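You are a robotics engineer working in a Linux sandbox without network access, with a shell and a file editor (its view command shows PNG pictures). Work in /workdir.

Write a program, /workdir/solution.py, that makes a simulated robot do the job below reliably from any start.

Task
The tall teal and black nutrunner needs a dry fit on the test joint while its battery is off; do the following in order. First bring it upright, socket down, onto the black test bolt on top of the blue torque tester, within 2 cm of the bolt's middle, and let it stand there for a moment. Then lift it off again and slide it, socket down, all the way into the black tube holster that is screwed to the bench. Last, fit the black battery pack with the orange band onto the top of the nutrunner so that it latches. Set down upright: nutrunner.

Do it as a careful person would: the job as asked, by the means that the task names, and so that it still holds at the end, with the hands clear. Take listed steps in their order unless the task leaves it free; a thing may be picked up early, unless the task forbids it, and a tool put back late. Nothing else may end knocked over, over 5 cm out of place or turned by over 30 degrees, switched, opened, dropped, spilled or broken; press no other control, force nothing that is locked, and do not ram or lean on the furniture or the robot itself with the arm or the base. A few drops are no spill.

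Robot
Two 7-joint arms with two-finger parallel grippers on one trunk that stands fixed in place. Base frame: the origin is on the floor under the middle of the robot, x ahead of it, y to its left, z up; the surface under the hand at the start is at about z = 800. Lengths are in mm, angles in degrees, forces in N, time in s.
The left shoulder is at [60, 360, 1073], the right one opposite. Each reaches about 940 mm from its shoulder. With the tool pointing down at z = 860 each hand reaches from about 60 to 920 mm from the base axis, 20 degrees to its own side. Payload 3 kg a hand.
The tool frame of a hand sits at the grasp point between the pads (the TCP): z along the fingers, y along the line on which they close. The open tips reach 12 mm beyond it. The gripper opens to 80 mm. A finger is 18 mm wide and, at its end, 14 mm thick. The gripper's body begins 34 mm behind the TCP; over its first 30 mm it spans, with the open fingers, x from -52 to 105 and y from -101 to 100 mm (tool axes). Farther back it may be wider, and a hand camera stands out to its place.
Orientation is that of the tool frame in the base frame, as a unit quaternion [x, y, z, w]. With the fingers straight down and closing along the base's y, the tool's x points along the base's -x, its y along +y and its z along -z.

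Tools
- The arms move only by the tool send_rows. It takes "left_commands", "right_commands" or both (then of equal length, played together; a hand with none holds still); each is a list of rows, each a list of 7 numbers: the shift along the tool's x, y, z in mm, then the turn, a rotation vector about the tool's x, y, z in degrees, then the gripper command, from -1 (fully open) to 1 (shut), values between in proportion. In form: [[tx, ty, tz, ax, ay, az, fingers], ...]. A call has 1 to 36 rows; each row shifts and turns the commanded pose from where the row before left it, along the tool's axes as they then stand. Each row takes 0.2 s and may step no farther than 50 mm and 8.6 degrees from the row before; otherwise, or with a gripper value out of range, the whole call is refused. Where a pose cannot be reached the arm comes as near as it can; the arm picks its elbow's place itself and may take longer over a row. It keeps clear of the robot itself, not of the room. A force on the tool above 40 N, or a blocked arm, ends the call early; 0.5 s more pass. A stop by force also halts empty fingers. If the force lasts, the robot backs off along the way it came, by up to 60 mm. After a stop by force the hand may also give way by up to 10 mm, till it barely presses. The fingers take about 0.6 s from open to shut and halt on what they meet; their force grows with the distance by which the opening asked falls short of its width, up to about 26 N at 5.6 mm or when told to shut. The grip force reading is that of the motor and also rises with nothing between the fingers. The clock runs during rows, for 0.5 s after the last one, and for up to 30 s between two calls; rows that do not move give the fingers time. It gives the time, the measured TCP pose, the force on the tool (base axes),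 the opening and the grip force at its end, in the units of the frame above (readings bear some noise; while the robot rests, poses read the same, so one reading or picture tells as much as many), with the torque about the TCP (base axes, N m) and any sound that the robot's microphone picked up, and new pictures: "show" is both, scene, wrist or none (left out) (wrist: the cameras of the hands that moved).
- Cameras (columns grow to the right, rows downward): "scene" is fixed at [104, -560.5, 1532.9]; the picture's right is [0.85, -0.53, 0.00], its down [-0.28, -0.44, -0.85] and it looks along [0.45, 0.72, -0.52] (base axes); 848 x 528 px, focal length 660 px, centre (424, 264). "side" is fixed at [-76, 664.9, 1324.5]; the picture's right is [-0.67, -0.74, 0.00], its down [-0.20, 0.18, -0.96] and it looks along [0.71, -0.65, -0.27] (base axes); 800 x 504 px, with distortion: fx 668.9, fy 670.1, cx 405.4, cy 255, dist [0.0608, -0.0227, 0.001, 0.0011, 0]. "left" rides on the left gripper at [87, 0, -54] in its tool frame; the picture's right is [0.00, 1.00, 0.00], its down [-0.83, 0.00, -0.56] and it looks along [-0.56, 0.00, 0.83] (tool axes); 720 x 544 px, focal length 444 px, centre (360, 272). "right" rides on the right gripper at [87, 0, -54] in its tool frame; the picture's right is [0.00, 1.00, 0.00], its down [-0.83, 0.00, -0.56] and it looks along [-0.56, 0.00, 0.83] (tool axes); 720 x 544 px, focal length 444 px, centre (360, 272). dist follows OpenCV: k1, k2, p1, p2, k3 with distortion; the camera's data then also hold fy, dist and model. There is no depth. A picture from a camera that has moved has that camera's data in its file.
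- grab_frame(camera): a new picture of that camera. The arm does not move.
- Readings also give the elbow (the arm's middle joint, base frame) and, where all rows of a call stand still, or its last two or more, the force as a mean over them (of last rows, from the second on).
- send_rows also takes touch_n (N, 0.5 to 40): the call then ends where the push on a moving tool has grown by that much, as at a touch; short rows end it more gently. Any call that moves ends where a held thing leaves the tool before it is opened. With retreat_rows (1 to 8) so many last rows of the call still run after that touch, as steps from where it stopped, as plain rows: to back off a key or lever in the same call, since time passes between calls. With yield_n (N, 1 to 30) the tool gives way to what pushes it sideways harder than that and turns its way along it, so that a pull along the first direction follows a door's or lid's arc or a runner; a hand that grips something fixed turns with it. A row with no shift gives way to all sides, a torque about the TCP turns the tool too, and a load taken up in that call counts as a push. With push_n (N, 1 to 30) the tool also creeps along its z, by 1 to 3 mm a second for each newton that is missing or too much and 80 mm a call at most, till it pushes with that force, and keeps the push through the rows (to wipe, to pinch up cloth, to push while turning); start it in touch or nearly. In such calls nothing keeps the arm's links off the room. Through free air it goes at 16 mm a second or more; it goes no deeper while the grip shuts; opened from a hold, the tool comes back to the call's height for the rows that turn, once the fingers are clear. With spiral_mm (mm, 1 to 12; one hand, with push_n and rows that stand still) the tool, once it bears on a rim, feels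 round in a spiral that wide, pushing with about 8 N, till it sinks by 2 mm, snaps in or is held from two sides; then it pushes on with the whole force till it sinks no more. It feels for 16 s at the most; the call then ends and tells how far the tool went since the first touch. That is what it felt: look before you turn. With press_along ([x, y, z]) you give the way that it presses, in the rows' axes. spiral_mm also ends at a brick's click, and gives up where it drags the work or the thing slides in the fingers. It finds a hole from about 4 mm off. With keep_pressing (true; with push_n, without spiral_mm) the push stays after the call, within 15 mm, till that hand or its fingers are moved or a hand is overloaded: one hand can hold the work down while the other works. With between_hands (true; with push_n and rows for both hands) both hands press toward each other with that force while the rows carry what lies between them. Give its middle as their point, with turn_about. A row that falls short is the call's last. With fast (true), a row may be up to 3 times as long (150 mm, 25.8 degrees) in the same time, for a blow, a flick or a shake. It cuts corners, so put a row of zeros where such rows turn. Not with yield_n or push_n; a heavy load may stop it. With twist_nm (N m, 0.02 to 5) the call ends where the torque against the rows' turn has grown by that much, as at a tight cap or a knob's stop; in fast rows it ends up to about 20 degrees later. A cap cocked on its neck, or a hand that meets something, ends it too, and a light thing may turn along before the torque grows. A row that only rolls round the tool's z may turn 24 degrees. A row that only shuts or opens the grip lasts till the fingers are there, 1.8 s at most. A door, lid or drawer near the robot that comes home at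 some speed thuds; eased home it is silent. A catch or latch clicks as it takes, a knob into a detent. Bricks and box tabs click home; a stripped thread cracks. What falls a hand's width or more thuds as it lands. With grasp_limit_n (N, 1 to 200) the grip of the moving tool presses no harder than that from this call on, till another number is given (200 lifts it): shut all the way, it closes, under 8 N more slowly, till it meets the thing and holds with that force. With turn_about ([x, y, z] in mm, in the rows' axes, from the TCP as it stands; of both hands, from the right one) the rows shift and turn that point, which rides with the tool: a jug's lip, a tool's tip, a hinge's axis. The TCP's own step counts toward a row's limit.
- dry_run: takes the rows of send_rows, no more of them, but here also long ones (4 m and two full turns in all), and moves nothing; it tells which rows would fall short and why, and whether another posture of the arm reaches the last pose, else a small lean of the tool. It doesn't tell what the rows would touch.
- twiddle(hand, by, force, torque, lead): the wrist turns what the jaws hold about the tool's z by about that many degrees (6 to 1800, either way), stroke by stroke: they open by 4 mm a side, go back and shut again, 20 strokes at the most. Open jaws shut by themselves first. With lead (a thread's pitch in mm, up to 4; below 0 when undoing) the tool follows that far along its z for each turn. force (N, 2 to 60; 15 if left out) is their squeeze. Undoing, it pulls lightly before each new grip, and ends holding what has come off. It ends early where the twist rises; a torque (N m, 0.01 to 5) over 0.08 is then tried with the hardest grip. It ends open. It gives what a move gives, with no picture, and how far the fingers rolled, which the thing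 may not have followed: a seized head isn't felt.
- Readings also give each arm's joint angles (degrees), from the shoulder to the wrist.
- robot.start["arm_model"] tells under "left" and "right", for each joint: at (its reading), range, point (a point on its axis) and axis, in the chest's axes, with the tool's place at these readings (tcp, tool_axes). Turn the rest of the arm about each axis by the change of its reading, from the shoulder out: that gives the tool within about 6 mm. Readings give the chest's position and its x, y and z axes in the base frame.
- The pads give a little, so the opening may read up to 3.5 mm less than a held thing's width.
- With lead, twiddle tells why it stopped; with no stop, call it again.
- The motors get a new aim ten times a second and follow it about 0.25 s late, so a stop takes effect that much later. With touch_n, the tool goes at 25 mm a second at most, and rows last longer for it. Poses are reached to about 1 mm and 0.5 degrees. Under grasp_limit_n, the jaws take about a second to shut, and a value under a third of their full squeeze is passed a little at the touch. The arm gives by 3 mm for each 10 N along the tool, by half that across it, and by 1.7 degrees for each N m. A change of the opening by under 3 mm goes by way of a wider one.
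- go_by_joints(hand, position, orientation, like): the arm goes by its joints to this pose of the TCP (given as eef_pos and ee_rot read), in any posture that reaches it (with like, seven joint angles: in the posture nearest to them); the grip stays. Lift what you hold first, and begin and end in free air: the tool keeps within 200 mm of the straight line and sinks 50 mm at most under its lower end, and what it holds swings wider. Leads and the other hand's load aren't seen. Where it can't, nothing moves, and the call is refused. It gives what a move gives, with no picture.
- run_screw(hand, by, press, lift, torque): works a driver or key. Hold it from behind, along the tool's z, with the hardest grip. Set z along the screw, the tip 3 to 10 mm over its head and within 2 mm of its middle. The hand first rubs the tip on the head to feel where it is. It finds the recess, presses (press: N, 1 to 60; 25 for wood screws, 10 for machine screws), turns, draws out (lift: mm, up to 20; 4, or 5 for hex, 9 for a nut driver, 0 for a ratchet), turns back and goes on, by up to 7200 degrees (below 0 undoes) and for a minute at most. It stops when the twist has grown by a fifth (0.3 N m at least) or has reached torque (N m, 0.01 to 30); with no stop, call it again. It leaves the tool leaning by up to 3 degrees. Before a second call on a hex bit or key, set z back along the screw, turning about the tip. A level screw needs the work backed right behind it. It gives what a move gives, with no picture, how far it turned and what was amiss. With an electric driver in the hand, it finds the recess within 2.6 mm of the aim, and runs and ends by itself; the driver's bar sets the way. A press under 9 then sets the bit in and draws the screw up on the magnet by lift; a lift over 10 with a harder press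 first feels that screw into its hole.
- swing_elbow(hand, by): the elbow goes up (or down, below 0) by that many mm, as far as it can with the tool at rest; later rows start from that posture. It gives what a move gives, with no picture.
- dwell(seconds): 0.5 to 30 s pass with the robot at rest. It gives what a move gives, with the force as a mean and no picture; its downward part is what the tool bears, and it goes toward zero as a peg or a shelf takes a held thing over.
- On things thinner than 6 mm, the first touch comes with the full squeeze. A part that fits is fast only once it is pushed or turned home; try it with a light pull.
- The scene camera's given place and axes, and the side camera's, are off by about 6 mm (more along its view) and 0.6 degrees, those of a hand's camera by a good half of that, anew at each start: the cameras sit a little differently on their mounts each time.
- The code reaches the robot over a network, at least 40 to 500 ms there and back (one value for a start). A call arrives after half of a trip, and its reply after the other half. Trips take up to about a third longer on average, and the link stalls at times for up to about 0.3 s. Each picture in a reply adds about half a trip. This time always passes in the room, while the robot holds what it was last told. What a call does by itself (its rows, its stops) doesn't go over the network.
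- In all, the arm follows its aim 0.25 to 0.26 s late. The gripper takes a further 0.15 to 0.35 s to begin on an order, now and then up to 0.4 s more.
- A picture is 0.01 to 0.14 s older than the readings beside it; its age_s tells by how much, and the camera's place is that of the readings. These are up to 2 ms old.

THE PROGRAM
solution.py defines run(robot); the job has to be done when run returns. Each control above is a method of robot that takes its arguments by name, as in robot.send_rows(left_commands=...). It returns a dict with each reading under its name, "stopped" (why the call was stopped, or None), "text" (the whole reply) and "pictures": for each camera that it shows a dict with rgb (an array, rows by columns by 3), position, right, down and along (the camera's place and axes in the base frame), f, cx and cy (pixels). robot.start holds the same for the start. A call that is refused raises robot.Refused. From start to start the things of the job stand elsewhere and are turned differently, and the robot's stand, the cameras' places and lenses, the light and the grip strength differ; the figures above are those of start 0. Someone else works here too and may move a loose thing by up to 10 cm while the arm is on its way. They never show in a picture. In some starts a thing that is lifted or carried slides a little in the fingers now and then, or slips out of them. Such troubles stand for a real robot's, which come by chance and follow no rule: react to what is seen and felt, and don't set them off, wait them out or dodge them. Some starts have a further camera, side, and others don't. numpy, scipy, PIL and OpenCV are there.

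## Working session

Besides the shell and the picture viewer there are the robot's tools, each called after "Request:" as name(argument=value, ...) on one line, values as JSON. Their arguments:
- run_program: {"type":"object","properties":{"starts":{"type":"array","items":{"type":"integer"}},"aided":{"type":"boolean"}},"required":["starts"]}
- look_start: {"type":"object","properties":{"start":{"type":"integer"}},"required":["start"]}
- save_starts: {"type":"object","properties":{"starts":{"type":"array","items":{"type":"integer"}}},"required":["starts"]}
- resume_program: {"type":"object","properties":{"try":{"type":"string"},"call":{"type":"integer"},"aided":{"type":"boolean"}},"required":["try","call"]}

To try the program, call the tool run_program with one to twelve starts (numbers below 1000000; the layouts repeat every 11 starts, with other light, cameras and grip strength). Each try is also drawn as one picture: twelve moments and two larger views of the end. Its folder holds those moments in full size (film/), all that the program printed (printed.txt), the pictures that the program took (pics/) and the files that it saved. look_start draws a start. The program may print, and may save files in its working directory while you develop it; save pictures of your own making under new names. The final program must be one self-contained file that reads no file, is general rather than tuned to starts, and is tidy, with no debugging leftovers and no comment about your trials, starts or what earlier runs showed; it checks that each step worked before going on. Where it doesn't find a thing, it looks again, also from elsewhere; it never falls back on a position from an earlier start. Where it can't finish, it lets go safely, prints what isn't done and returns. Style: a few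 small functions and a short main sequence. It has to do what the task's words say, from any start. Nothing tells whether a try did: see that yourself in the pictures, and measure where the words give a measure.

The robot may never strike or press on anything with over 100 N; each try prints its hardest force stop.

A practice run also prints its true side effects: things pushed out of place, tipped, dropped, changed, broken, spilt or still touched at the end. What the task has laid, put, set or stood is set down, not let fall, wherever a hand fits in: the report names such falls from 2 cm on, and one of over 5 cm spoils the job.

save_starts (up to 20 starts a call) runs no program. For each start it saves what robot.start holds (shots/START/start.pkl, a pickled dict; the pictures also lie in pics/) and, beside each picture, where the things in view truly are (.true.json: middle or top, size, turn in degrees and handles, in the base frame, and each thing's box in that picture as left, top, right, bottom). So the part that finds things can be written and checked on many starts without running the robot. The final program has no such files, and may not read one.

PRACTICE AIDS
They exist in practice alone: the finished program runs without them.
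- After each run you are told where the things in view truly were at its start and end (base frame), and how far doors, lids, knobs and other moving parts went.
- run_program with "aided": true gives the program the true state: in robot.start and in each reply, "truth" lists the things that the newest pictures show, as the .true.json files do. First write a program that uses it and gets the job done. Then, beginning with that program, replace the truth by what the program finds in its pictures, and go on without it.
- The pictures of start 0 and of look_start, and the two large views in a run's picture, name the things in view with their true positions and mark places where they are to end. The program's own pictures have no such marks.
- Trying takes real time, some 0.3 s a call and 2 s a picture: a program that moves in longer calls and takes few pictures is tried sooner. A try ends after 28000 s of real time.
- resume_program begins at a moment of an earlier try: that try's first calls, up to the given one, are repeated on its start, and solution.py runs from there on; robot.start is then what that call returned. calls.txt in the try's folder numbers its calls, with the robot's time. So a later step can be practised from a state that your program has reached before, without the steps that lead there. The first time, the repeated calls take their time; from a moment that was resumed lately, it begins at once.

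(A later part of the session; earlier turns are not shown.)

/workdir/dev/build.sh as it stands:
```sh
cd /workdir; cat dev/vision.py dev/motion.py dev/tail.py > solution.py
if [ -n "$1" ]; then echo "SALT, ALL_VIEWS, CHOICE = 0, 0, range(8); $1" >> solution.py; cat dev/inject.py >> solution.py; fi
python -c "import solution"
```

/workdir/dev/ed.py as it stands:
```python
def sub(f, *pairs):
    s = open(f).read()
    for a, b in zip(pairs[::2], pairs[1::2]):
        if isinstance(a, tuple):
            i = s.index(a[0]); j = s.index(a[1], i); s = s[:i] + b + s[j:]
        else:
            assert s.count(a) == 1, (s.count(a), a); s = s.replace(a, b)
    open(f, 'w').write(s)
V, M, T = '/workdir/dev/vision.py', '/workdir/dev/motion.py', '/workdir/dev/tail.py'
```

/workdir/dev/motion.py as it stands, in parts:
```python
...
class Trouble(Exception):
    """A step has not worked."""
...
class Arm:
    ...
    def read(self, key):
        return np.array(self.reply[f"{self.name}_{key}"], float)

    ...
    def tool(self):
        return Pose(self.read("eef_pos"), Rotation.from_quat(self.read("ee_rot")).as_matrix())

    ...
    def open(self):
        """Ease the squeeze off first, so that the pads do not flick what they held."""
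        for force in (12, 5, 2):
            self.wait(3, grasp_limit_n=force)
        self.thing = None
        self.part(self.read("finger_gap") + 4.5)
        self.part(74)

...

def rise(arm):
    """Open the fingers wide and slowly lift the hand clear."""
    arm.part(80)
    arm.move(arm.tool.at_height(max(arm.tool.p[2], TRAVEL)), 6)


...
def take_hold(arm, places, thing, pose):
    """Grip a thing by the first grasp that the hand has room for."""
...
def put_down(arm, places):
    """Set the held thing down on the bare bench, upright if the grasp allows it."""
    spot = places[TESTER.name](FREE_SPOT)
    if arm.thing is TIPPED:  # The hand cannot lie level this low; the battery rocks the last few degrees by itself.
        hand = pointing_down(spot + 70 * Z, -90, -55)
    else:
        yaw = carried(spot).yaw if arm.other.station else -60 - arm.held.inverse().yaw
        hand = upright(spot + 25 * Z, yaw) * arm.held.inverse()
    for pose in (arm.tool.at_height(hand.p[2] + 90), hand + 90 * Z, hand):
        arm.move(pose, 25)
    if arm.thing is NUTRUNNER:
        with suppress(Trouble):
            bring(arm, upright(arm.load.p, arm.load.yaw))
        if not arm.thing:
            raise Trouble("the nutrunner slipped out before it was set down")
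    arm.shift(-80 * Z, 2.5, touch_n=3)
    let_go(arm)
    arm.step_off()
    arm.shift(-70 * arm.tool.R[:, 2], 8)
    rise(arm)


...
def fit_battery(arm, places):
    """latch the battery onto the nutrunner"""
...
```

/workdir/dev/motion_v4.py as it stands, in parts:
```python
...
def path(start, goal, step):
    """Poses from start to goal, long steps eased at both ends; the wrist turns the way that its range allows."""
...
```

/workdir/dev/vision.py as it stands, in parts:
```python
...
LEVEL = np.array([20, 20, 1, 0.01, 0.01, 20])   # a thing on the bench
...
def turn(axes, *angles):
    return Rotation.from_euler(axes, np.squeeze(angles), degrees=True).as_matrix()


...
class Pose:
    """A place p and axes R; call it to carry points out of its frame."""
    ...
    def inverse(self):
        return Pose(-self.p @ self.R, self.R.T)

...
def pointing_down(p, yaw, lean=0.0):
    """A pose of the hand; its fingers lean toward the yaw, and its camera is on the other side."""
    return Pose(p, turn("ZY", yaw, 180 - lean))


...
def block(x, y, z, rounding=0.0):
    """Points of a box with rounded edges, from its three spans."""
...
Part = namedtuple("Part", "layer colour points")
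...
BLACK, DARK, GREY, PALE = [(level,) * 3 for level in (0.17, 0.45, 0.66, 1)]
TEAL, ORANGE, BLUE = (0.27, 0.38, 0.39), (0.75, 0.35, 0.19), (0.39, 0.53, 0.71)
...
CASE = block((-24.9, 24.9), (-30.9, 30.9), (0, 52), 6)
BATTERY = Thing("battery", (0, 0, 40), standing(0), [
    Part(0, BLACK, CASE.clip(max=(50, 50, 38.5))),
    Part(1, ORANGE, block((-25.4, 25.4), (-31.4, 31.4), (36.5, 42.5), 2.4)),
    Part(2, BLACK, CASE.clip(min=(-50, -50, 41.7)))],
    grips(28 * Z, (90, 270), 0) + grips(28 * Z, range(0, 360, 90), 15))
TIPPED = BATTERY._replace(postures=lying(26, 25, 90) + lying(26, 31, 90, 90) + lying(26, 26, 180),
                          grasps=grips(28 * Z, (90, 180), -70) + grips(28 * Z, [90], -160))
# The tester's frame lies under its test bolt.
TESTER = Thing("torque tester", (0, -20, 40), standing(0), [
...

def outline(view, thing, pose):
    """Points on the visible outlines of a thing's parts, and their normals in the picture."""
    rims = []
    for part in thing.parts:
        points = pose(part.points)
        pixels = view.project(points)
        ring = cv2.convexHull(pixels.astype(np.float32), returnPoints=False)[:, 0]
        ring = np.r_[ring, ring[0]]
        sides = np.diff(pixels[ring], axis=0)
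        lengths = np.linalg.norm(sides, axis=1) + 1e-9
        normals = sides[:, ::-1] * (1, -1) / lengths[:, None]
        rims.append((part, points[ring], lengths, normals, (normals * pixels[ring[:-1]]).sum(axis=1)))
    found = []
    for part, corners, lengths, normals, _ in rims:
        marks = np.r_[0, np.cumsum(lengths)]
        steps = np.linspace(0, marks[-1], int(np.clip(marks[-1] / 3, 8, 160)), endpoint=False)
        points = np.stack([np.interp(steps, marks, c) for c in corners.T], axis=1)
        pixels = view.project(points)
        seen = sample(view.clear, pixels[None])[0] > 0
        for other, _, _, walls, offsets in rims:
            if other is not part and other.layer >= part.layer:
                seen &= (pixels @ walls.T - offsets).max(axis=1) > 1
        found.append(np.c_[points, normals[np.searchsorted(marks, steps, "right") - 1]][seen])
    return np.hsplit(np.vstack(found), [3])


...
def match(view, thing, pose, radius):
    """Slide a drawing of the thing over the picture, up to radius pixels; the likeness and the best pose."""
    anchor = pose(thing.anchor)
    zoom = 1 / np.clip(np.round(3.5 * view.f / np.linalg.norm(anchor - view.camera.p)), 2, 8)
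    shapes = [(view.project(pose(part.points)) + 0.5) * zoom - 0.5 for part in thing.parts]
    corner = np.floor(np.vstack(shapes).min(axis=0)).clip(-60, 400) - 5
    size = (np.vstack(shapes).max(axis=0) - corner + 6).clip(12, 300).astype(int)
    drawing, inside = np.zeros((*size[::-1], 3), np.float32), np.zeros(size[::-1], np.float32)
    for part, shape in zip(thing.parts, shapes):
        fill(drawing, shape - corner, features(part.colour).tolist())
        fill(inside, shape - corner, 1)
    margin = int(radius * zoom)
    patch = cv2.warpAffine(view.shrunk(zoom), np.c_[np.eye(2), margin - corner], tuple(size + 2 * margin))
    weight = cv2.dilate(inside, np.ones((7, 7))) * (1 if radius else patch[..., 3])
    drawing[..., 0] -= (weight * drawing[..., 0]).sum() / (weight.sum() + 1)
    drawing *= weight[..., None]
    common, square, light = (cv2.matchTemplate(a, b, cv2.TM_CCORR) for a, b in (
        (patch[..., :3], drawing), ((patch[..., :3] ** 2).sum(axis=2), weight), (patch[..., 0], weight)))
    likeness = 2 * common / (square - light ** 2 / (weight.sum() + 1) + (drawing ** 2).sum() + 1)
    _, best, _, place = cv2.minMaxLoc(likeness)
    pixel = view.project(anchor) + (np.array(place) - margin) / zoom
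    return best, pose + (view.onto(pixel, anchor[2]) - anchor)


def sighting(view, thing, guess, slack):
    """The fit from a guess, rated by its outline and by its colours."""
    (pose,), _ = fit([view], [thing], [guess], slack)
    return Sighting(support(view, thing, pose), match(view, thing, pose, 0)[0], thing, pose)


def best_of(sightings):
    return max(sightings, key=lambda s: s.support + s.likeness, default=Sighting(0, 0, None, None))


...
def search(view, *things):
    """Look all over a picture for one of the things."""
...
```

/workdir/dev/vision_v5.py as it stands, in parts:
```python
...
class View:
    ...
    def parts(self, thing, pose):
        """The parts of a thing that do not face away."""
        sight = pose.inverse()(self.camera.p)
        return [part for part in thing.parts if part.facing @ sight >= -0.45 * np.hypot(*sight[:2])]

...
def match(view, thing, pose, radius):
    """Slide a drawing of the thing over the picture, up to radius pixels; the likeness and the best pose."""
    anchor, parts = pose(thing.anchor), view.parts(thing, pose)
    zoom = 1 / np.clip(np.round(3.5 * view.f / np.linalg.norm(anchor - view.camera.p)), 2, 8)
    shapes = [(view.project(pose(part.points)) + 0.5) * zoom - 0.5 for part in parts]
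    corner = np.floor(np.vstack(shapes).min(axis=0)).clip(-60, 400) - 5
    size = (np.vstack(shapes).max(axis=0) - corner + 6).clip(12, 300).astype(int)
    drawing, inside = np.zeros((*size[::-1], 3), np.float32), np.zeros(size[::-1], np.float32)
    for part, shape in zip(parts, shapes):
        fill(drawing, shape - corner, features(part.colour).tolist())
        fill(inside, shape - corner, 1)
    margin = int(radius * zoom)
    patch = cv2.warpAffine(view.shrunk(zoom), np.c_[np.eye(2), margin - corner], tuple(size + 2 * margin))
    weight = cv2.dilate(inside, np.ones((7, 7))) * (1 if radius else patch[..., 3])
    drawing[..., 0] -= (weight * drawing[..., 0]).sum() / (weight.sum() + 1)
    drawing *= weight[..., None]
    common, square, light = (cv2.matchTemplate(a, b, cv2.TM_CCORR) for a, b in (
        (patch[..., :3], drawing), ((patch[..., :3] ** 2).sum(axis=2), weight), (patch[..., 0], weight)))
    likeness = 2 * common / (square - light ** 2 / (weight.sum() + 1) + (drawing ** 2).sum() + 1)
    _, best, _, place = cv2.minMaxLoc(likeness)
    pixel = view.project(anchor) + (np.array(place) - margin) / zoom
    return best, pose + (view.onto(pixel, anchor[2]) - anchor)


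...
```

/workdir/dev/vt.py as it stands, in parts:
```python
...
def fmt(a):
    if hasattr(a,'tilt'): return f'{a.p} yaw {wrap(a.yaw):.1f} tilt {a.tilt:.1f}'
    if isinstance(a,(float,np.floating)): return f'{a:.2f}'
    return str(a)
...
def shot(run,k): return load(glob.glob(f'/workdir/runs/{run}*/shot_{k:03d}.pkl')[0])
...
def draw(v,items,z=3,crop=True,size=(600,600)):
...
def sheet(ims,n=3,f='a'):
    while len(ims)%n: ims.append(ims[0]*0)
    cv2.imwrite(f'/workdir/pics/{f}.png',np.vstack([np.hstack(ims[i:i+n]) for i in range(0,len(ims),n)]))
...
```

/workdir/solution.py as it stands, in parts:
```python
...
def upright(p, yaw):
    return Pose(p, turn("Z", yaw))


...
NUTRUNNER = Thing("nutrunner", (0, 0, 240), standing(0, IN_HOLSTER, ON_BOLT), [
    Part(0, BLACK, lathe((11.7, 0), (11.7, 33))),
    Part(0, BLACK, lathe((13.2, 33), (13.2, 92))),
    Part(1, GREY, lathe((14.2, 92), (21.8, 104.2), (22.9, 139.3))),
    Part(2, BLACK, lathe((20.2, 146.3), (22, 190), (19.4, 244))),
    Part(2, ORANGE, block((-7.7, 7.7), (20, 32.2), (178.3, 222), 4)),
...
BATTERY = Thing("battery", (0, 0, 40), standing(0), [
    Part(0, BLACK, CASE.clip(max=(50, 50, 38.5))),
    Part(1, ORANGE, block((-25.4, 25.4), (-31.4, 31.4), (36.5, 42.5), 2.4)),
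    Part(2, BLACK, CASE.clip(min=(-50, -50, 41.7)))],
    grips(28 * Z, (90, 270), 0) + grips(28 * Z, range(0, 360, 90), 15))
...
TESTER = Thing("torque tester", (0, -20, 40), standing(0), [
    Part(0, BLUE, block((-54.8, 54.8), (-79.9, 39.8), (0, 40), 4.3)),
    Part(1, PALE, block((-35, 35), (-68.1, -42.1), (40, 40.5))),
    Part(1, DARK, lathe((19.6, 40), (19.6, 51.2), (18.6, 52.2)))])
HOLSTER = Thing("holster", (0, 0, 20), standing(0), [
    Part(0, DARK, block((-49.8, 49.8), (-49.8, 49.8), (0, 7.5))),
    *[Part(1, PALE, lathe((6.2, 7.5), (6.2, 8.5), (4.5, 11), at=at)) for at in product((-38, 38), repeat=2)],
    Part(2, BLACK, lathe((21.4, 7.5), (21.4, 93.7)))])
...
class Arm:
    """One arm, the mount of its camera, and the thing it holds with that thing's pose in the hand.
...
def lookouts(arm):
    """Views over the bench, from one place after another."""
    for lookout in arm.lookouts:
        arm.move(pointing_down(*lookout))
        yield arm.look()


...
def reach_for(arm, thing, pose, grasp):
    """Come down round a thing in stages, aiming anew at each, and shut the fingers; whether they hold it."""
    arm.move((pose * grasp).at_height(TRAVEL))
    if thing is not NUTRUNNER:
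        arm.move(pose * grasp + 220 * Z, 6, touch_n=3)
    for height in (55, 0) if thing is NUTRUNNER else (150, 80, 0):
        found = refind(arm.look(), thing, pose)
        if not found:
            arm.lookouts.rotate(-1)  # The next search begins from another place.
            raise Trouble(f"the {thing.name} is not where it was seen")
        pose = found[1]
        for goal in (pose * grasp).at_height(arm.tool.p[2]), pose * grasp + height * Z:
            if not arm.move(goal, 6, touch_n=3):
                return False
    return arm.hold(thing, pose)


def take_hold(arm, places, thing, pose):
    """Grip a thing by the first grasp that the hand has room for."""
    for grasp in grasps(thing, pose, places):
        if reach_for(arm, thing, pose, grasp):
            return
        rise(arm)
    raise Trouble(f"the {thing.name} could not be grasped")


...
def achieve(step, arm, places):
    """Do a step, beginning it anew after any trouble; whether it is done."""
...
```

View /workdir/pics/a.png

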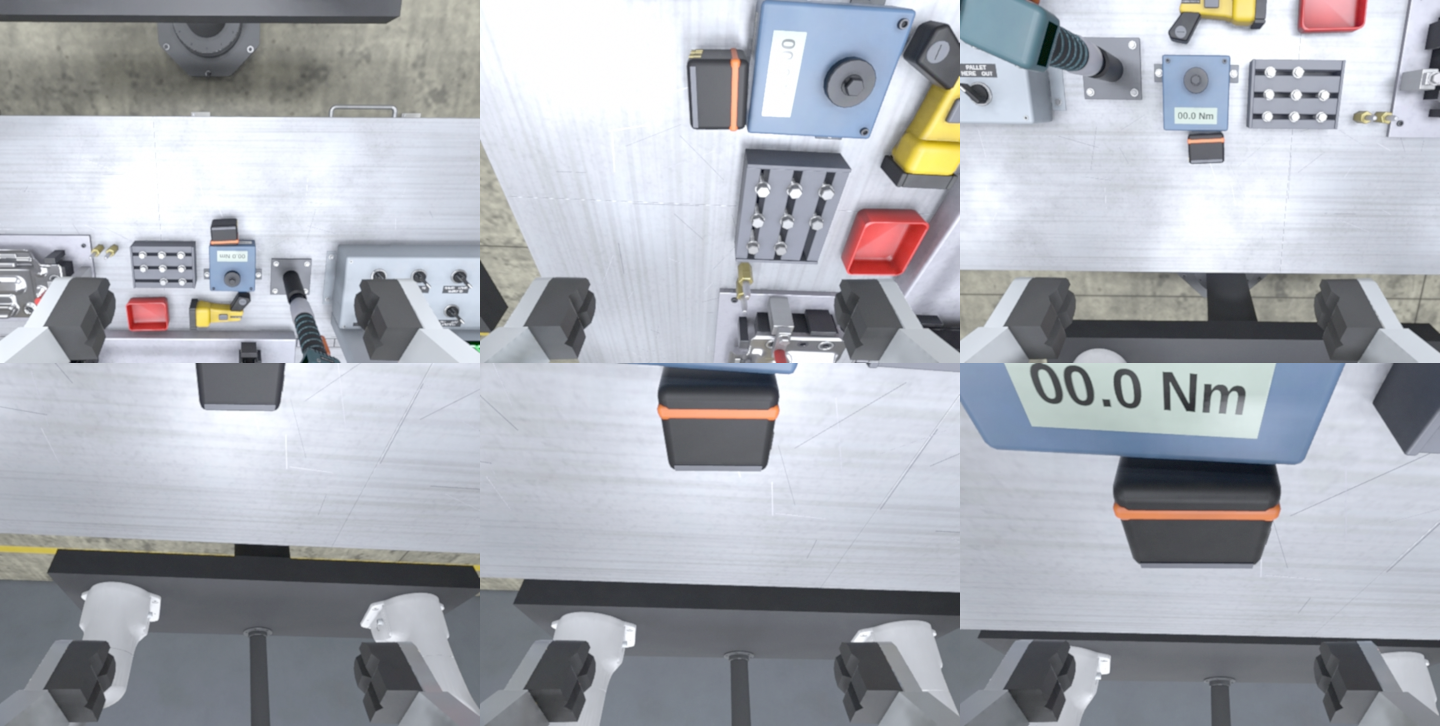

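```bash
cd /workdir; python - <<'E'
import glob,re,numpy as np
out=[]
for f in sorted(glob.glob('/workdir/runs/0[45]*/printed.txt')):
    L=open(f).read().split('\n')
    for i,l in enumerate(L):
        if 'battery slipped out' in l and i and L[i-1].startswith('t '):
            p=np.array(re.search(r'\[\s*(\S+)\s+(\S+)\s+(\S+)\s*\]',L[i-1]).groups(),float)
            for m in L[i:]:
                g=re.search(r'\| bat \[(.*?)\] (\S+) (\S+)',m)
                if g:
                    q=np.array(g[1].split(','),float); out.append((int(p[2]),(q-p)[:2].round().astype(int).tolist(),int(g[3]))); break
out.sort()
print(len(out)); print('; '.join(f'{z} {d} {t}' for z,d,t in out))
E
cat > /tmp/e.py <<'E'
import sys; sys.path.insert(0,'/workdir/dev')
from ed import *
sub(M,
'''        rise(arm)
    raise Trouble(f"the {thing.name} could not be grasped")
''','''        rise(arm)
    if thing is not TIPPED:
        raise Trouble(f"the {thing.name} could not be grasped")
    take_hold(arm, places, HEMMED_IN, pose)
''',
'''        hand = pointing_down(spot + 70 * Z, -90, -55)
''','''        hand = pointing_down(spot + 70 * Z, -90, -55)
    elif arm.thing is HEMMED_IN:
        hand = Pose(spot + 60 * Z, arm.tool.R)
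''')
sub(V,'''# The tester's frame lies''','''# Where the hand has no room to stand a tipped battery up, it first moves it into the open as it lies.
HEMMED_IN = TIPPED._replace(grasps=[Pose(26 * Z, axes @ turn("Y", -lean))
                                    for axes in Rotation.create_group("O").as_matrix() for lean in (0, 15)])
# The tester's frame lies''')
E
python /tmp/e.py; grep -n "cal \|holster/see_at" -A0 runs/057_start93/printed.txt; grep -A1 "holster/see_at" runs/057_start93/printed.txt | tail -1;  awk '$2>455 && $2<466' runs/057_start93/calls.txt; cat dev/inject.py; cat dev/state.py
```

```text
40
886 [-6, -43] 0; 886 [-1, 7] 0; 887 [-25, 4] 0; 887 [-18, -98] 0; 887 [-12, -79] 0; 887 [-10, 6] 0; 887 [-1, -2] 0; 887 [0, 1] 0; 887 [1, -42] 0; 887 [42, 11] 0; 888 [-14, -102] 0; 888 [-12, -72] 0; 888 [3, 1] 0; 895 [-61, -76] 0; 895 [-26, -80] 0; 896 [-66, -81] 0; 897 [-3, -5] 0; 899 [-14, -38] 0; 903 [-16, -109] 0; 912 [0, 5] 0; 913 [6, -15] 0; 997 [-14, 22] 0; 1061 [-2, -54] 0; 1085 [-12, -7] 0; 1125 [-3, -10] 0; 1131 [-10, -34] 0; 1134 [6, -9] 0; 1135 [7, -8] 0; 1149 [21, 0] 0; 1155 [26, -14] 0; 1157 [-23, 23] 0; 1159 [-23, 14] 0; 1159 [-2, 1] 0; 1161 [18, 50] 0; 1162 [-2, 27] 0; 1162 [3, 1] 0; 1163 [-94, -30] 0; 1163 [-80, -58] 0; 1163 [-77, -43] 0; 1163 [79, -38] 90
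14:      cal torque tester [750.2 125.1 800.4] yaw -89.8 tilt 0.0 [93. 82. 95. 90.]
15:      cal holster [769.9 270.4 800.3] yaw 0.1 tilt 0.0 [100. 100.  96.  99.]
--
180:   LOOK 26 t 318.5 achieve/holster/see_at | cor [770.0, 271.0, 955.0] -23.0 1
      near 0.75 118 [768.5 269.4 815.6] yaw -23.1 tilt 0.9
173 457.0 s send_rows
174 459.6 s send_rows
175 464.7 s send_rows
176 465.6 s send_rows

# ================= injected battery drops (development only)
_lift, _st = lift_battery, {}
def lift_battery(arm, places):
    _lift(arm, places)
    if _st: return
    _st['rng'] = rng = np.random.default_rng(int(arm.robot.start['pictures']['left']['rgb'].sum()) + SALT)
    kind = CHOICE[rng.integers(len(CHOICE))]
    seat = places[NUTRUNNER.name] * Pose(280 * Z)
    aside = upright(places[TESTER.name](FREE_SPOT), seat.yaw).at_height(seat.p[2] + 40)
    arm.carry(aside.at_height(BENCH + 70)); arm.carry(aside)
    s = rng.uniform(0, 1)
    if kind == 0: arm.carry(aside + s * (seat((0, -16, 40)) - aside.p))
    a = rng.uniform(0, 6.28); t = 8 if kind == 0 else 50
    if kind: arm.carry(aside.at_height(BENCH + 150)); a = 1.57 if kind == 1 else 0
    arm.move(arm.tool * Pose(R=spin([t * np.cos(a), t * np.sin(a), 0])))
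    print('INJECT achieve/', kind, round(s, 2))
    arm.thing = None; arm.part(80); arm.shift(60 * Z)
    arm.move(pointing_down(arm.tool.p, arm.tool.yaw))
    raise Trouble('injected drop')
# prints python source with the mount and held pose of a saved shot
import sys,pickle,numpy as np
p=pickle.load(open(f'/workdir/runs/{sys.argv[1]}/shot_{int(sys.argv[2]):03d}.pkl','rb'))
f=lambda q:f'Pose({q[0].tolist()}, np.array({q[1].tolist()}))' if q else 'None'
print('\nMOUNT0 =',f(p['mount'])); print('HELD0 =',f(p['held']))
```

```bash
cd /workdir; sh dev/build.sh; python dev/state.py 057_start93 39 >> solution.py; cat >> solution.py <<'E'
def _run(robot):
    arm, guard = Arm(robot, "left"), Arm(robot, "right"); arm.other, guard.other = guard, arm
    arm.mount = MOUNT0
    places = {TESTER.name: upright((750.2,125.1,800.4), -89.8), HOLSTER.name: upright((769.9,270.4,800.3), 0.1), NUTRUNNER.name: Pose((770,270,815.4), turn('XZ', -0.6, -23.1))}
    print(achieve(fit_battery, arm, places))
E
```

```text
(no output)
```

Request:
resume_program(try="057_start93", call=174, aided=true)

```text
start 93: the program ran to its end; ended at 980 s after 132 calls; force stops 0; side effects: battery tipped; picture: runs/058_start93/film.png
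truly, at the start (base frame, mm): cordless nutrunner middle [582.0, 83.0, 940.0], turned 170.0 degrees; torque tester middle [730.0, 125.0, 826.0], turned -90.0 degrees; tool holster top [770.0, 270.0, 812.0], turned -90.0 degrees; direction switch middle [554.0, 94.0, 1062.0], slid to 0.0 (shut 0.0, open 12.0); nutrunner trigger middle [577.0, 56.0, 1000.0], slid to -0.0 (shut 0.0, open 6.0); battery pack middle [530.0, -100.0, 826.0], turned -90.0 degrees; flange bolt middle [695.0, -85.0, 826.0], turned -44.0 degrees; left nest clamp middle [755.0, -269.0, 882.0], turned to 0.0 degrees (shut 0.0, open 100.0); flange bolt middle [695.0, -40.0, 826.0], turned -67.0 degrees; flange bolt middle [730.0, -85.0, 826.0], turned 25.0 degrees; alignment pin middle [695.0, -165.0, 827.0], turned -90.0 degrees; flange bolt middle [730.0, -40.0, 826.0], turned 2.0 degrees; flange bolt middle [695.0, 5.0, 826.0], turned -90.0 degrees; alignment pin middle [695.0, -200.0, 827.0], turned -70.0 degrees; flange bolt middle [730.0, 5.0, 826.0], turned -21.0 degrees; flange bolt middle [765.0, -40.0, 826.0], turned 71.0 degrees
truly, at the end (base frame, mm): cordless nutrunner middle [770.0, 271.0, 955.0], turned -23.0 degrees; torque tester middle [730.0, 125.0, 826.0], turned -90.0 degrees; tool holster top [770.0, 270.0, 812.0], turned -90.0 degrees; direction switch middle [796.0, 256.0, 1077.0], slid to 0.1 (shut 0.0, open 12.0); nutrunner trigger middle [781.0, 297.0, 1015.0], slid to -0.0 (shut 0.0, open 6.0); test bolt middle [750.0, 125.0, 856.0], turned to 0.0 degrees (shut 0.0, open 790.0); battery pack middle [641.0, 107.0, 825.0], turned -66.0 degrees; flange bolt middle [695.0, 5.0, 826.0], turned -90.0 degrees; flange bolt middle [730.0, 5.0, 826.0], turned -21.0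 degrees; seat pan middle [779.0, -510.0, 843.0], turned -90.0 degrees; flange bolt middle [695.0, -40.0, 826.0], turned -67.0 degrees; flange bolt middle [765.0, 5.0, 826.0], turned 48.0 degrees; flange bolt middle [730.0, -40.0, 826.0], turned 2.0 degrees; left nest clamp middle [755.0, -269.0, 882.0], turned to 0.0 degrees (shut 0.0, open 100.0); flange bolt middle [765.0, -40.0, 826.0], turned 71.0 degrees; bolt tray middle [730.0, -40.0, 818.0], turned -90.0 degrees
truly, parts that move: direction switch slides from 0 (shut) to 12 (open) mm: 0 at the start, 0 to 0.1 on the way, 0.1 at the end; nutrunner trigger slides from 0 (shut) to 6 (open) mm: -0 at the start, -0 to -0 on the way, -0 at the end; left nest clamp turns from 0 (shut) to 100 (open) degrees: 0 at the start, 0 to 0 on the way, 0 at the end; right nest clamp turns from 0 (shut) to 100 (open) degrees: 0 at the start, 0 to 0 on the way, 0 at the end; test bolt turns from 0 (shut) to 790 (open) degrees: 0 at the start, 0 to 0 on the way, 0 at the end; pallet switch turns from 0 (shut) to 90 (open) degrees: 0 at the start, 0 to 0 on the way, 0 at the end; emergency stop button slides from 0 (shut) to 8 (open) mm: 0 at the start, 0 to 0 on the way, 0 at the end; scanner trigger slides from 0 (shut) to 4 (open) mm: -0 at the start, -0 to -0 on the way, -0 at the end
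                                                                                                                                                                                                                                                                                                                                                                                                                                                                                                                                                                                                                                                                                                                                                                                                                                                                                                                                                                                                                                                                                                                                                                                                                                                                                                                                                                                                                                                                                                                                                                                                                                                                                                                                                                                                                                                                                                                                                                                                                                                                                                                                                                                                                                                                                                                                                                                                                                                                                                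                                                                                           RETURNED
```

```bash
cd /workdir; python dev/brief.py 058 600; grep -E "LOOK|fit batt" runs/058_start93/printed.txt | sed -E 's/\| cor [^|]*//; s/achieve.fit_battery.//; s/  +/ /g' | cut -c1-130 | head -40
```

```text
== 058_start93 RETURNED ['979.7'] [481s #1] battery is not where it was seen. touch533 [560s #6] battery is not where it was seen. [588s #8] battery is not where it was seen. [615s #10] battery is not where it was seen. [645s #12] battery is not where it was seen. [675s #14] battery is not where it was seen. touch727 [762s #20] battery is not where it was seen. [795s #22] battery is not where it was seen. [822s #24] battery is not where it was seen. [860s #27] battery is not where it was seen. [891s #29] battery is not where it was seen. touch943 [971s #34] battery is not where it was seen.
 LOOK 0 t 465.6 lift_battery/find/lookouts 
 fit battery 0.77 0.53 [642.1 107.4 800. ] yaw 2.4 tilt 0.0
 LOOK 1 t 482.3 lift_battery/take_hold/reach_for | bat [641.0, 107.0, 825.0] -66.0 90
 fit battery 0.45 0.56 [640.9 107.5 800.3] yaw 2.2 tilt 0.0
 LOOK 2 t 495.5 lift_battery/find/lookouts | bat [641.0, 107.0, 825.0] -66.0 90
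 fit battery 0.85 0.73 [616. 106. 825.] yaw 3.3 tilt 90.0
 LOOK 3 t 510.4 lift_battery/take_hold/reach_for | bat [641.0, 107.0, 825.0] -66.0 90
 fit battery 0.99 0.80 [615.5 105.8 824.6] yaw 3.3 tilt 90.0
 LOOK 4 t 518.5 lift_battery/take_hold/reach_for | bat [641.0, 107.0, 825.0] -66.0 90
 fit battery 0.81 0.77 [616. 106. 824.9] yaw 3.3 tilt 90.0
 LOOK 5 t 526.6 lift_battery/take_hold/reach_for | bat [641.0, 107.0, 825.0] -66.0 90
 fit battery 0.63 0.64 [615.8 105.7 825.1] yaw 3.3 tilt 90.0
 LOOK 6 t 561.3 lift_battery/take_hold/take_hold/reach_for | bat [641.0, 107.0, 825.0] -66.0 90
 fit battery 0.59 0.73 [617.8 106.2 825.1] yaw 3.3 tilt 90.0
 LOOK 7 t 574.1 lift_battery/find/lookouts | bat [641.0, 107.0, 825.0] -66.0 90
 fit battery 0.73 0.56 [645. 107.3 799.8] yaw 1.9 tilt 0.0
 LOOK 8 t 589.4 lift_battery/take_hold/reach_for | bat [641.0, 107.0, 825.0] -66.0 90
 fit battery 0.43 0.53 [641.4 106.9 799.3] yaw 1.2 tilt 0.0
 LOOK 9 t 601.7 lift_battery/find/lookouts 
 fit battery 0.68 0.55 [641. 107.9 800. ] yaw 2.4 tilt 0.0
 LOOK 10 t 616.8 lift_battery/take_hold/reach_for | bat [641.0, 107.0, 825.0] -66.0 90
 fit battery 0.43 0.51 [640.7 107.3 800.4] yaw 2.3 tilt 0.0
 LOOK 11 t 629.8 lift_battery/find/lookouts 
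 fit battery 0.64 0.52 [641.7 106.5 800. ] yaw 2.9 tilt 0.0
 LOOK 12 t 646.2 lift_battery/take_hold/reach_for | bat [641.0, 107.0, 825.0] -66.0 90
 fit battery 0.42 0.55 [641.1 107.5 800.4] yaw 2.3 tilt 0.0
 LOOK 13 t 659.4 lift_battery/find/lookouts 
 fit battery 0.73 0.55 [641.9 107.4 800. ] yaw 1.9 tilt 0.0
 LOOK 14 t 676.1 lift_battery/take_hold/reach_for | bat [641.0, 107.0, 825.0] -66.0 90
 fit battery 0.44 0.54 [641.1 107.2 800.2] yaw 1.7 tilt 0.0
 LOOK 15 t 689.5 lift_battery/find/lookouts | bat [641.0, 107.0, 825.0] -66.0 90
 fit battery 0.83 0.69 [616.7 106. 825. ] yaw 3.5 tilt 90.0
 LOOK 16 t 704.4 lift_battery/take_hold/reach_for | bat [641.0, 107.0, 825.0] -66.0 90
 fit battery 0.96 0.79 [616.1 105.9 824.5] yaw 3.2 tilt 90.0
 LOOK 17 t 712.6 lift_battery/take_hold/reach_for | bat [641.0, 107.0, 825.0] -66.0 90
 fit battery 0.78 0.72 [615.9 105.8 824.7] yaw 3.3 tilt 90.0
 LOOK 18 t 720.7 lift_battery/take_hold/reach_for | bat [641.0, 107.0, 825.0] -66.0 90
 fit battery 0.69 0.64 [615.9 105.6 825. ] yaw 3.3 tilt 90.0
 LOOK 19 t 755.3 lift_battery/take_hold/take_hold/reach_for | bat [641.0, 107.0, 825.0] -66.0 90
 fit battery 0.64 0.72 [617.8 106.3 825.1] yaw 3.1 tilt 90.0
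```

```bash
cd /workdir; cat dev/vt.py; cat > /tmp/e.py <<'E'
import sys; sys.path.insert(0,'/workdir/dev')
from ed import *
sub(V,
'''def outline(view, thing, pose):''','''def back_to_front(view, thing, pose):
    """A thing's parts; seen from under its foot, their layers hide each other the other way round."""
    if pose.inverse()(view.camera.p)[2] > 0:
        return thing.parts
    return [part._replace(layer=-part.layer) for part in thing.parts[::-1]]


def outline(view, thing, pose):''',
'''    rims = []
    for part in thing.parts:''','''    rims = []
    for part in back_to_front(view, thing, pose):''',
'''    anchor = pose(thing.anchor)
    zoom''','''    anchor, parts = pose(thing.anchor), back_to_front(view, thing, pose)
    zoom''',
'* zoom - 0.5 for part in thing.parts]','* zoom - 0.5 for part in parts]',
'zip(thing.parts, shapes)','zip(parts, shapes)')
E
python /tmp/e.py; sh dev/build.sh; nproc
```

```text
import sys,pickle,glob,time,json,builtins
sys.path.insert(0,'/workdir/dev')
import numpy as np
np.set_printoptions(precision=2,suppress=True,linewidth=180)
def fmt(a):
    if hasattr(a,'tilt'): return f'{a.p} yaw {wrap(a.yaw):.1f} tilt {a.tilt:.1f}'
    if isinstance(a,(float,np.floating)): return f'{a:.2f}'
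    return str(a)
LOG=[]
def DEBUG(*a):
    LOG.append(a)
    if builtins.VERB: print('  ',*map(fmt,a))
builtins.DEBUG=DEBUG; builtins.VERB=True
exec(open('/workdir/dev/vision.py').read()+open('/workdir/dev/motion.py').read())
def shot(run,k): return load(glob.glob(f'/workdir/runs/{run}*/shot_{k:03d}.pkl')[0])
def load(f,mount=None):
    p=pickle.load(open(f,'rb'))
    if p['rgb'].ndim==1: p['rgb']=cv2.imdecode(p['rgb'],1)
    tool=Pose(p['tcp'],Rotation.from_quat(p['quat']).as_matrix())
    mount=mount or Pose(*p.get('mount',()))
    v=View(p,mount,tool); [v.hide(tool((FINGER+Y*float(p.get('gap',80))/2)*(1,s,1))) for s in (-1,1)]; v.clear=np.unpackbits(p['clear']).reshape(544,720) if 'clear' in p else v.clear; v.raw=p['rgb']; v.tool=tool; v.T={t['name']:t for t in p.get('truth') or []}; v.file=f; v.where=p.get('where'); v.held=Pose(*p['held']) if p.get('held') else None
    return v
def true_pose(T,thing):
    if thing is NUTRUNNER: t=T['cordless nutrunner']; return upright(np.array(t['centre'])-140*Z,t['yaw'])
    if thing is BATTERY: t=T['battery pack']; return upright(np.array(t['centre'])-26*Z,t['yaw'])
    if thing is TESTER: t=T['torque tester']; return upright(np.array(t['centre'])+[20,0,-26],t['yaw'])
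    t=T['tool holster']; return upright(np.array(t['top'])-12*Z,t['yaw'])
def draw(v,items,z=3,crop=True,size=(600,600)):
    im=cv2.resize((255*(v.raw[:,:,::-1]/255.)**.65).astype(np.uint8),None,fx=z,fy=z,interpolation=cv2.INTER_CUBIC); A=[]
    for th,po in items:
        P,n=outline(v,th,po)
        if not len(P): continue
        m,c,w=edges(v,P,n,1); q=(v.project(P)+.5)*z-.5; A.append(q)
        for a,mm,cc,ww in zip(q,m,c,w): cv2.circle(im,tuple(np.round(a).astype(int)),2,(0,255,0) if abs(mm)<.5*ww and cc>.2 else (0,0,255),-1)
    if crop and A:
        A=np.vstack(A); c=(A.min(0)+A.max(0))/2; h=np.ptp(A,axis=0).max()+40
        s=size[0]/h; return cv2.warpAffine(im,np.array([[s,0,size[0]/2-s*c[0]],[0,s,size[1]/2-s*c[1]]]),size,flags=cv2.INTER_AREA)
    return cv2.resize(im,size,interpolation=cv2.INTER_AREA)
def sheet(ims,n=3,f='a'):
    while len(ims)%n: ims.append(ims[0]*0)
    cv2.imwrite(f'/workdir/pics/{f}.png',np.vstack([np.hstack(ims[i:i+n]) for i in range(0,len(ims),n)]))
def mv(m): return np.r_[m.p,Rotation.from_matrix(m.R).as_rotvec(degrees=True)]
CAM=Rotation.from_matrix(np.array([[0,1,0],[-.83,0,-.56],[-.56,0,.83]]).T).as_matrix()
def pic(run,k,gap=80):
    f=glob.glob(f'/workdir/runs/{run}*/pics/{k:03d}_left.json')[0]
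    j=json.load(open(f)); R=Rotation.from_matrix(np.c_[j['right'],j['down'],j['along']]).as_matrix()@CAM.T
    tool=Pose(np.array(j['position'])-R@CAMERA_AT,R)
    j['rgb']=cv2.imread(f[:-4]+'png')[:,:,::-1]; v=View(j,Pose(),tool); v.raw=j['rgb']; v.tool=tool
    [v.hide(tool((FINGER+Y*gap/2)*(1,k,1))) for k in (-1,1)]
    return v
2
```

```bash
cd /workdir; cat > /tmp/t.py <<'E'
exec(open('/workdir/dev/vt.py').read())
true=Pose((615.8,106,825),turn('ZY',3.3,90))
ims=[]
for k in (0,7,9,11,2,1,6,5,19):
    v=shot('058_start93',k); s=sighting(v,TIPPED,true,LEVEL); print(k,v.where.split('/')[-1],'true',fmt(s.support),fmt(s.likeness),fmt(s.pose))
    if 'lookouts' in v.where: search(v,BATTERY,TIPPED)
    ims.append(draw(v,[(TIPPED,s.pose)],size=(400,400)))
sheet(ims,5)
E
python /tmp/t.py
```

```text
0 lookouts true 0.75 0.65 [616.53 106.48 824.99] yaw 1.4 tilt 90.0
   fit battery 0.75 0.65 [616.52 106.5  824.99] yaw 1.4 tilt 90.0
7 lookouts true 0.72 0.68 [615.1  105.4  824.85] yaw 3.7 tilt 90.0
   fit battery 0.72 0.68 [615.1  105.42 824.85] yaw 3.7 tilt 90.0
9 lookouts true 0.75 0.68 [615.59 106.51 824.96] yaw 2.3 tilt 90.0
   fit battery 0.76 0.68 [615.59 106.55 824.97] yaw 2.3 tilt 90.0
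11 lookouts true 0.69 0.65 [616.15 104.91 824.97] yaw 3.5 tilt 90.0
   fit battery 0.68 0.64 [616.18 105.   824.98] yaw 3.3 tilt 90.0
2 lookouts true 0.85 0.73 [615.98 105.95 824.99] yaw 3.3 tilt 90.0
   fit battery 0.85 0.73 [615.97 105.96 824.99] yaw 3.3 tilt 90.0
1 reach_for true 0.42 0.67 [615.71 105.64 825.18] yaw 4.6 tilt 90.0
6 reach_for true 0.60 0.55 [614.84 105.98 824.34] yaw 3.0 tilt 90.0
5 reach_for true 0.63 0.64 [615.83 105.65 825.1 ] yaw 3.3 tilt 90.0
19 reach_for true 0.63 0.72 [617.73 106.31 824.98] yaw 3.2 tilt 90.0
```

View /workdir/pics/a.png

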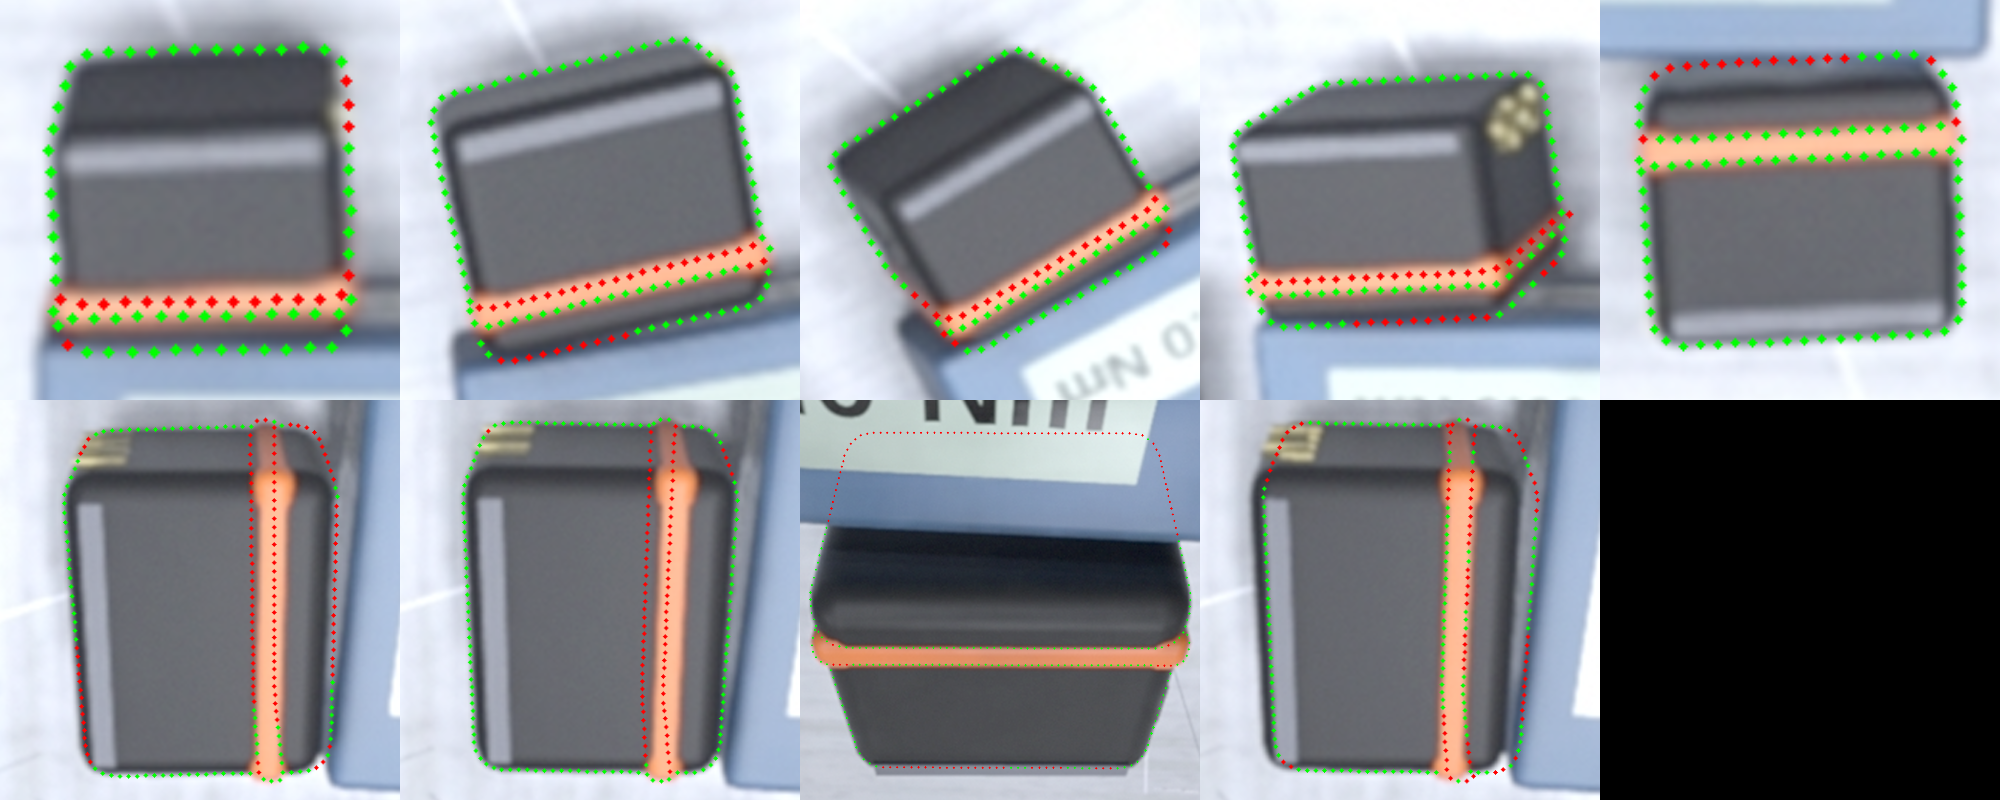

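```bash
cd /workdir; cat > /tmp/e.py <<'E'
import sys; sys.path.insert(0,'/workdir/dev')
from ed import *
sub(V,'seen from under its foot, their','seen from under its anchor, their','(view.camera.p)[2] > 0:','(view.camera.p)[2] > thing.anchor[2]:')
E
python /tmp/e.py; cat > /tmp/t.py <<'E'
exec(open('/workdir/dev/vt.py').read())
import re
builtins.VERB=False
def model(clip,lo,hi,top):
    return [Part(0, BLACK, CASE.clip(max=(50, 50, clip))),Part(1, ORANGE, block((-25.4, 25.4), (-31.4, 31.4), (lo, hi), 2.4)),Part(2, BLACK, CASE.clip(min=(-50, -50, top)))]
cases=[]
for f in sorted(glob.glob('/workdir/runs/0[345]*/printed.txt')):
    L=open(f).read().split('\n'); n=0
    for i,l in enumerate(L):
        g=re.search(r'LOOK (\d+) .*fit_battery.*(reach_for|lookouts).*\| bat \[(.*?)\] (\S+) (\S+)',l)
        if g and g[5] in('90','180','0'):
            m=re.search(r'yaw (\S+) tilt (\S+)',L[i+1])
            if m and abs(float(m[2])-float(g[5]))<1: cases.append((f.split('/')[-2],int(g[1]),np.array(g[3].split(','),float),float(m[1]),float(g[5])))
tip=[c for c in cases if c[4]]; up=[c for c in cases if not c[4]]
print(len(tip),len(up))
rng=np.random.default_rng(0)
models=[(38.5,36.5,42.5,41.7),(37.3,36.5,42.5,41.7),(37.3,36.5,43.2,41.7),(36.8,36.5,43.2,41.7),(37.3,36.8,43.2,42.3),(37.5,37,43.4,42.7)]
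for name,cs in ('tip',tip),('up',up):
    R=[]
    for j in rng.permutation(len(cs))[:60]:
        run,k,c,yaw,tilt=cs[j]
        try: v=shot(run,k)
        except Exception: continue
        pose=upright(c,yaw)*Pose(R=turn('Y',tilt))*Pose(-26*Z)
        if tilt==90 and c[2]>829:
            pose=best_of(sighting(v,TIPPED,upright(c,yaw+d)*Pose(R=turn('YZ',90,90))*Pose(-26*Z),LEVEL) for d in range(0,360,15)).pose
        R.append([pose.inverse()(v.camera.p)[2]<40]+[sighting(v,TIPPED._replace(parts=model(*m)),pose,LEVEL).support for m in models])
    R=np.array(R)
    for b in (0,1):
        r=R[R[:,0]==b][:,1:]
        if len(r): print(name,'below' if b else 'above',len(r),r.mean(0),np.percentile(r,10,axis=0),r.min(0))
E
python /tmp/t.py
```

```text
55 446
tip above 51 [0.81 0.81 0.81 0.81 0.84 0.84] [0.66 0.67 0.67 0.67 0.61 0.61] [0.6  0.6  0.6  0.6  0.6  0.61]
tip below 4 [0.75 0.91 0.87 0.73 0.88 0.81] [0.73 0.9  0.84 0.7  0.84 0.8 ] [0.73 0.89 0.82 0.7  0.83 0.79]
up above 60 [0.93 0.94 0.94 0.94 0.95 0.96] [0.85 0.85 0.84 0.85 0.88 0.89] [0.63 0.64 0.62 0.63 0.69 0.74]
```

```bash
cd /workdir; cat > /tmp/e.py <<'E'
import sys; sys.path.insert(0,'/workdir/dev')
from ed import *
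sub(V,'(50, 50, 38.5)','(50, 50, 37.3)','(36.5, 42.5), 2.4','(36.7, 42.8), 2.4','(-50, -50, 41.7)','(-50, -50, 42.1)')
sub(M,'''            arm.lookouts.rotate(-1)  # The next search begins from another place.
            raise Trouble(f"the {thing.name} is not where it was seen")
''','''            return False
''',
'''        raise Trouble(f"the {thing.name} could not be grasped")
''','''        arm.lookouts.rotate(-1)  # The next search begins from another place.
        raise Trouble(f"the {thing.name} could not be grasped where it was seen")
''',
'"""Grip a thing by the first grasp that the hand has room for."""','"""Grip a thing by the first grasp for which the hand has room and a clear view."""')
E
python /tmp/e.py; cat > /tmp/r93.py <<'E'
def _run(robot):
    arm, guard = Arm(robot, "left"), Arm(robot, "right"); arm.other, guard.other = guard, arm
    arm.mount = MOUNT0
    places = {TESTER.name: upright((750.2,125.1,800.4), -89.8), HOLSTER.name: upright((769.9,270.4,800.3), 0.1), NUTRUNNER.name: Pose((770,270,815.4), turn('XZ', -0.6, -23.1))}
    print(achieve(fit_battery, arm, places))
E
sh dev/build.sh; python dev/state.py 057_start93 39 >> solution.py; cat /tmp/r93.py >> solution.py
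```

```text
(no output)
```

Request:
resume_program(try="057_start93", call=174, aided=true)

```text
start 93: the program ran to its end; ended at 1801 s after 416 calls; force stops 0; side effects: none; picture: runs/059_start93/film.png
truly, at the start (base frame, mm): cordless nutrunner middle [582.0, 83.0, 940.0], turned 170.0 degrees; torque tester middle [730.0, 125.0, 826.0], turned -90.0 degrees; tool holster top [770.0, 270.0, 812.0], turned -90.0 degrees; direction switch middle [554.0, 94.0, 1062.0], slid to 0.0 (shut 0.0, open 12.0); nutrunner trigger middle [577.0, 56.0, 1000.0], slid to -0.0 (shut 0.0, open 6.0); battery pack middle [530.0, -100.0, 826.0], turned -90.0 degrees; flange bolt middle [695.0, -85.0, 826.0], turned -44.0 degrees; left nest clamp middle [755.0, -269.0, 882.0], turned to 0.0 degrees (shut 0.0, open 100.0); flange bolt middle [695.0, -40.0, 826.0], turned -67.0 degrees; flange bolt middle [730.0, -85.0, 826.0], turned 25.0 degrees; alignment pin middle [695.0, -165.0, 827.0], turned -90.0 degrees; flange bolt middle [730.0, -40.0, 826.0], turned 2.0 degrees; flange bolt middle [695.0, 5.0, 826.0], turned -90.0 degrees; alignment pin middle [695.0, -200.0, 827.0], turned -70.0 degrees; flange bolt middle [730.0, 5.0, 826.0], turned -21.0 degrees; flange bolt middle [765.0, -40.0, 826.0], turned 71.0 degrees
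truly, at the end (base frame, mm): cordless nutrunner middle [770.0, 271.0, 955.0], turned -23.0 degrees; torque tester middle [730.0, 125.0, 826.0], turned -90.0 degrees; tool holster top [770.0, 270.0, 812.0], turned -90.0 degrees; battery pack middle [583.0, 97.0, 826.0], turned 64.0 degrees; direction switch middle [796.0, 256.0, 1077.0], slid to 0.1 (shut 0.0, open 12.0); nutrunner trigger middle [781.0, 297.0, 1015.0], slid to -0.0 (shut 0.0, open 6.0); test bolt middle [750.0, 125.0, 856.0], turned to 0.0 degrees (shut 0.0, open 790.0); flange bolt middle [695.0, 5.0, 826.0], turned -90.0 degrees; flange bolt middle [730.0, 5.0, 826.0], turned -21.0 degrees; flange bolt middle [695.0, -40.0, 826.0], turned -67.0 degrees; flange bolt middle [765.0, 5.0, 826.0], turned 48.0 degrees; flange bolt middle [730.0, -40.0, 826.0], turned 2.0 degrees; bolt tray middle [730.0, -40.0, 818.0], turned -90.0 degrees; flange bolt middle [695.0, -85.0, 826.0], turned -44.0 degrees; flange bolt middle [765.0, -40.0, 826.0], turned 71.0 degrees; flange bolt middle [730.0, -85.0, 826.0], turned 25.0 degrees
truly, parts that move: direction switch slides from 0 (shut) to 12 (open) mm: 0 at the start, 0 to 0.1 on the way, 0.1 at the end; nutrunner trigger slides from 0 (shut) to 6 (open) mm: -0 at the start, -0 to -0 on the way, -0 at the end; left nest clamp turns from 0 (shut) to 100 (open) degrees: 0 at the start, 0 to 0 on the way, 0 at the end; test bolt turns from 0 (shut) to 790 (open) degrees: 0 at the start, 0 to 0 on the way, 0 at the end; right nest clamp turns from 0 (shut) to 100 (open) degrees: 0 at the start, 0 to 0 on the way, 0 at the end; scanner trigger slides from 0 (shut) to 4 (open) mm: -0 at the start, -0 to -0 on the way, -0 at the end
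                                                                                                                                                                                                                                                                                                                                                                                                                                                                                                                                                                                                                                                                                                                                                                                                                                                                                                                                                                                                                                                                                                                                                                                                                                                                                                                                                                                                                                                                                                                                                                                                                                                                                                                                                                                                                                                                                                                                                                                                                                                                                                                                                                                                                                                                                                                                                                                                                                                                                                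                                                                CRASH SystemError('dev time limit')
```

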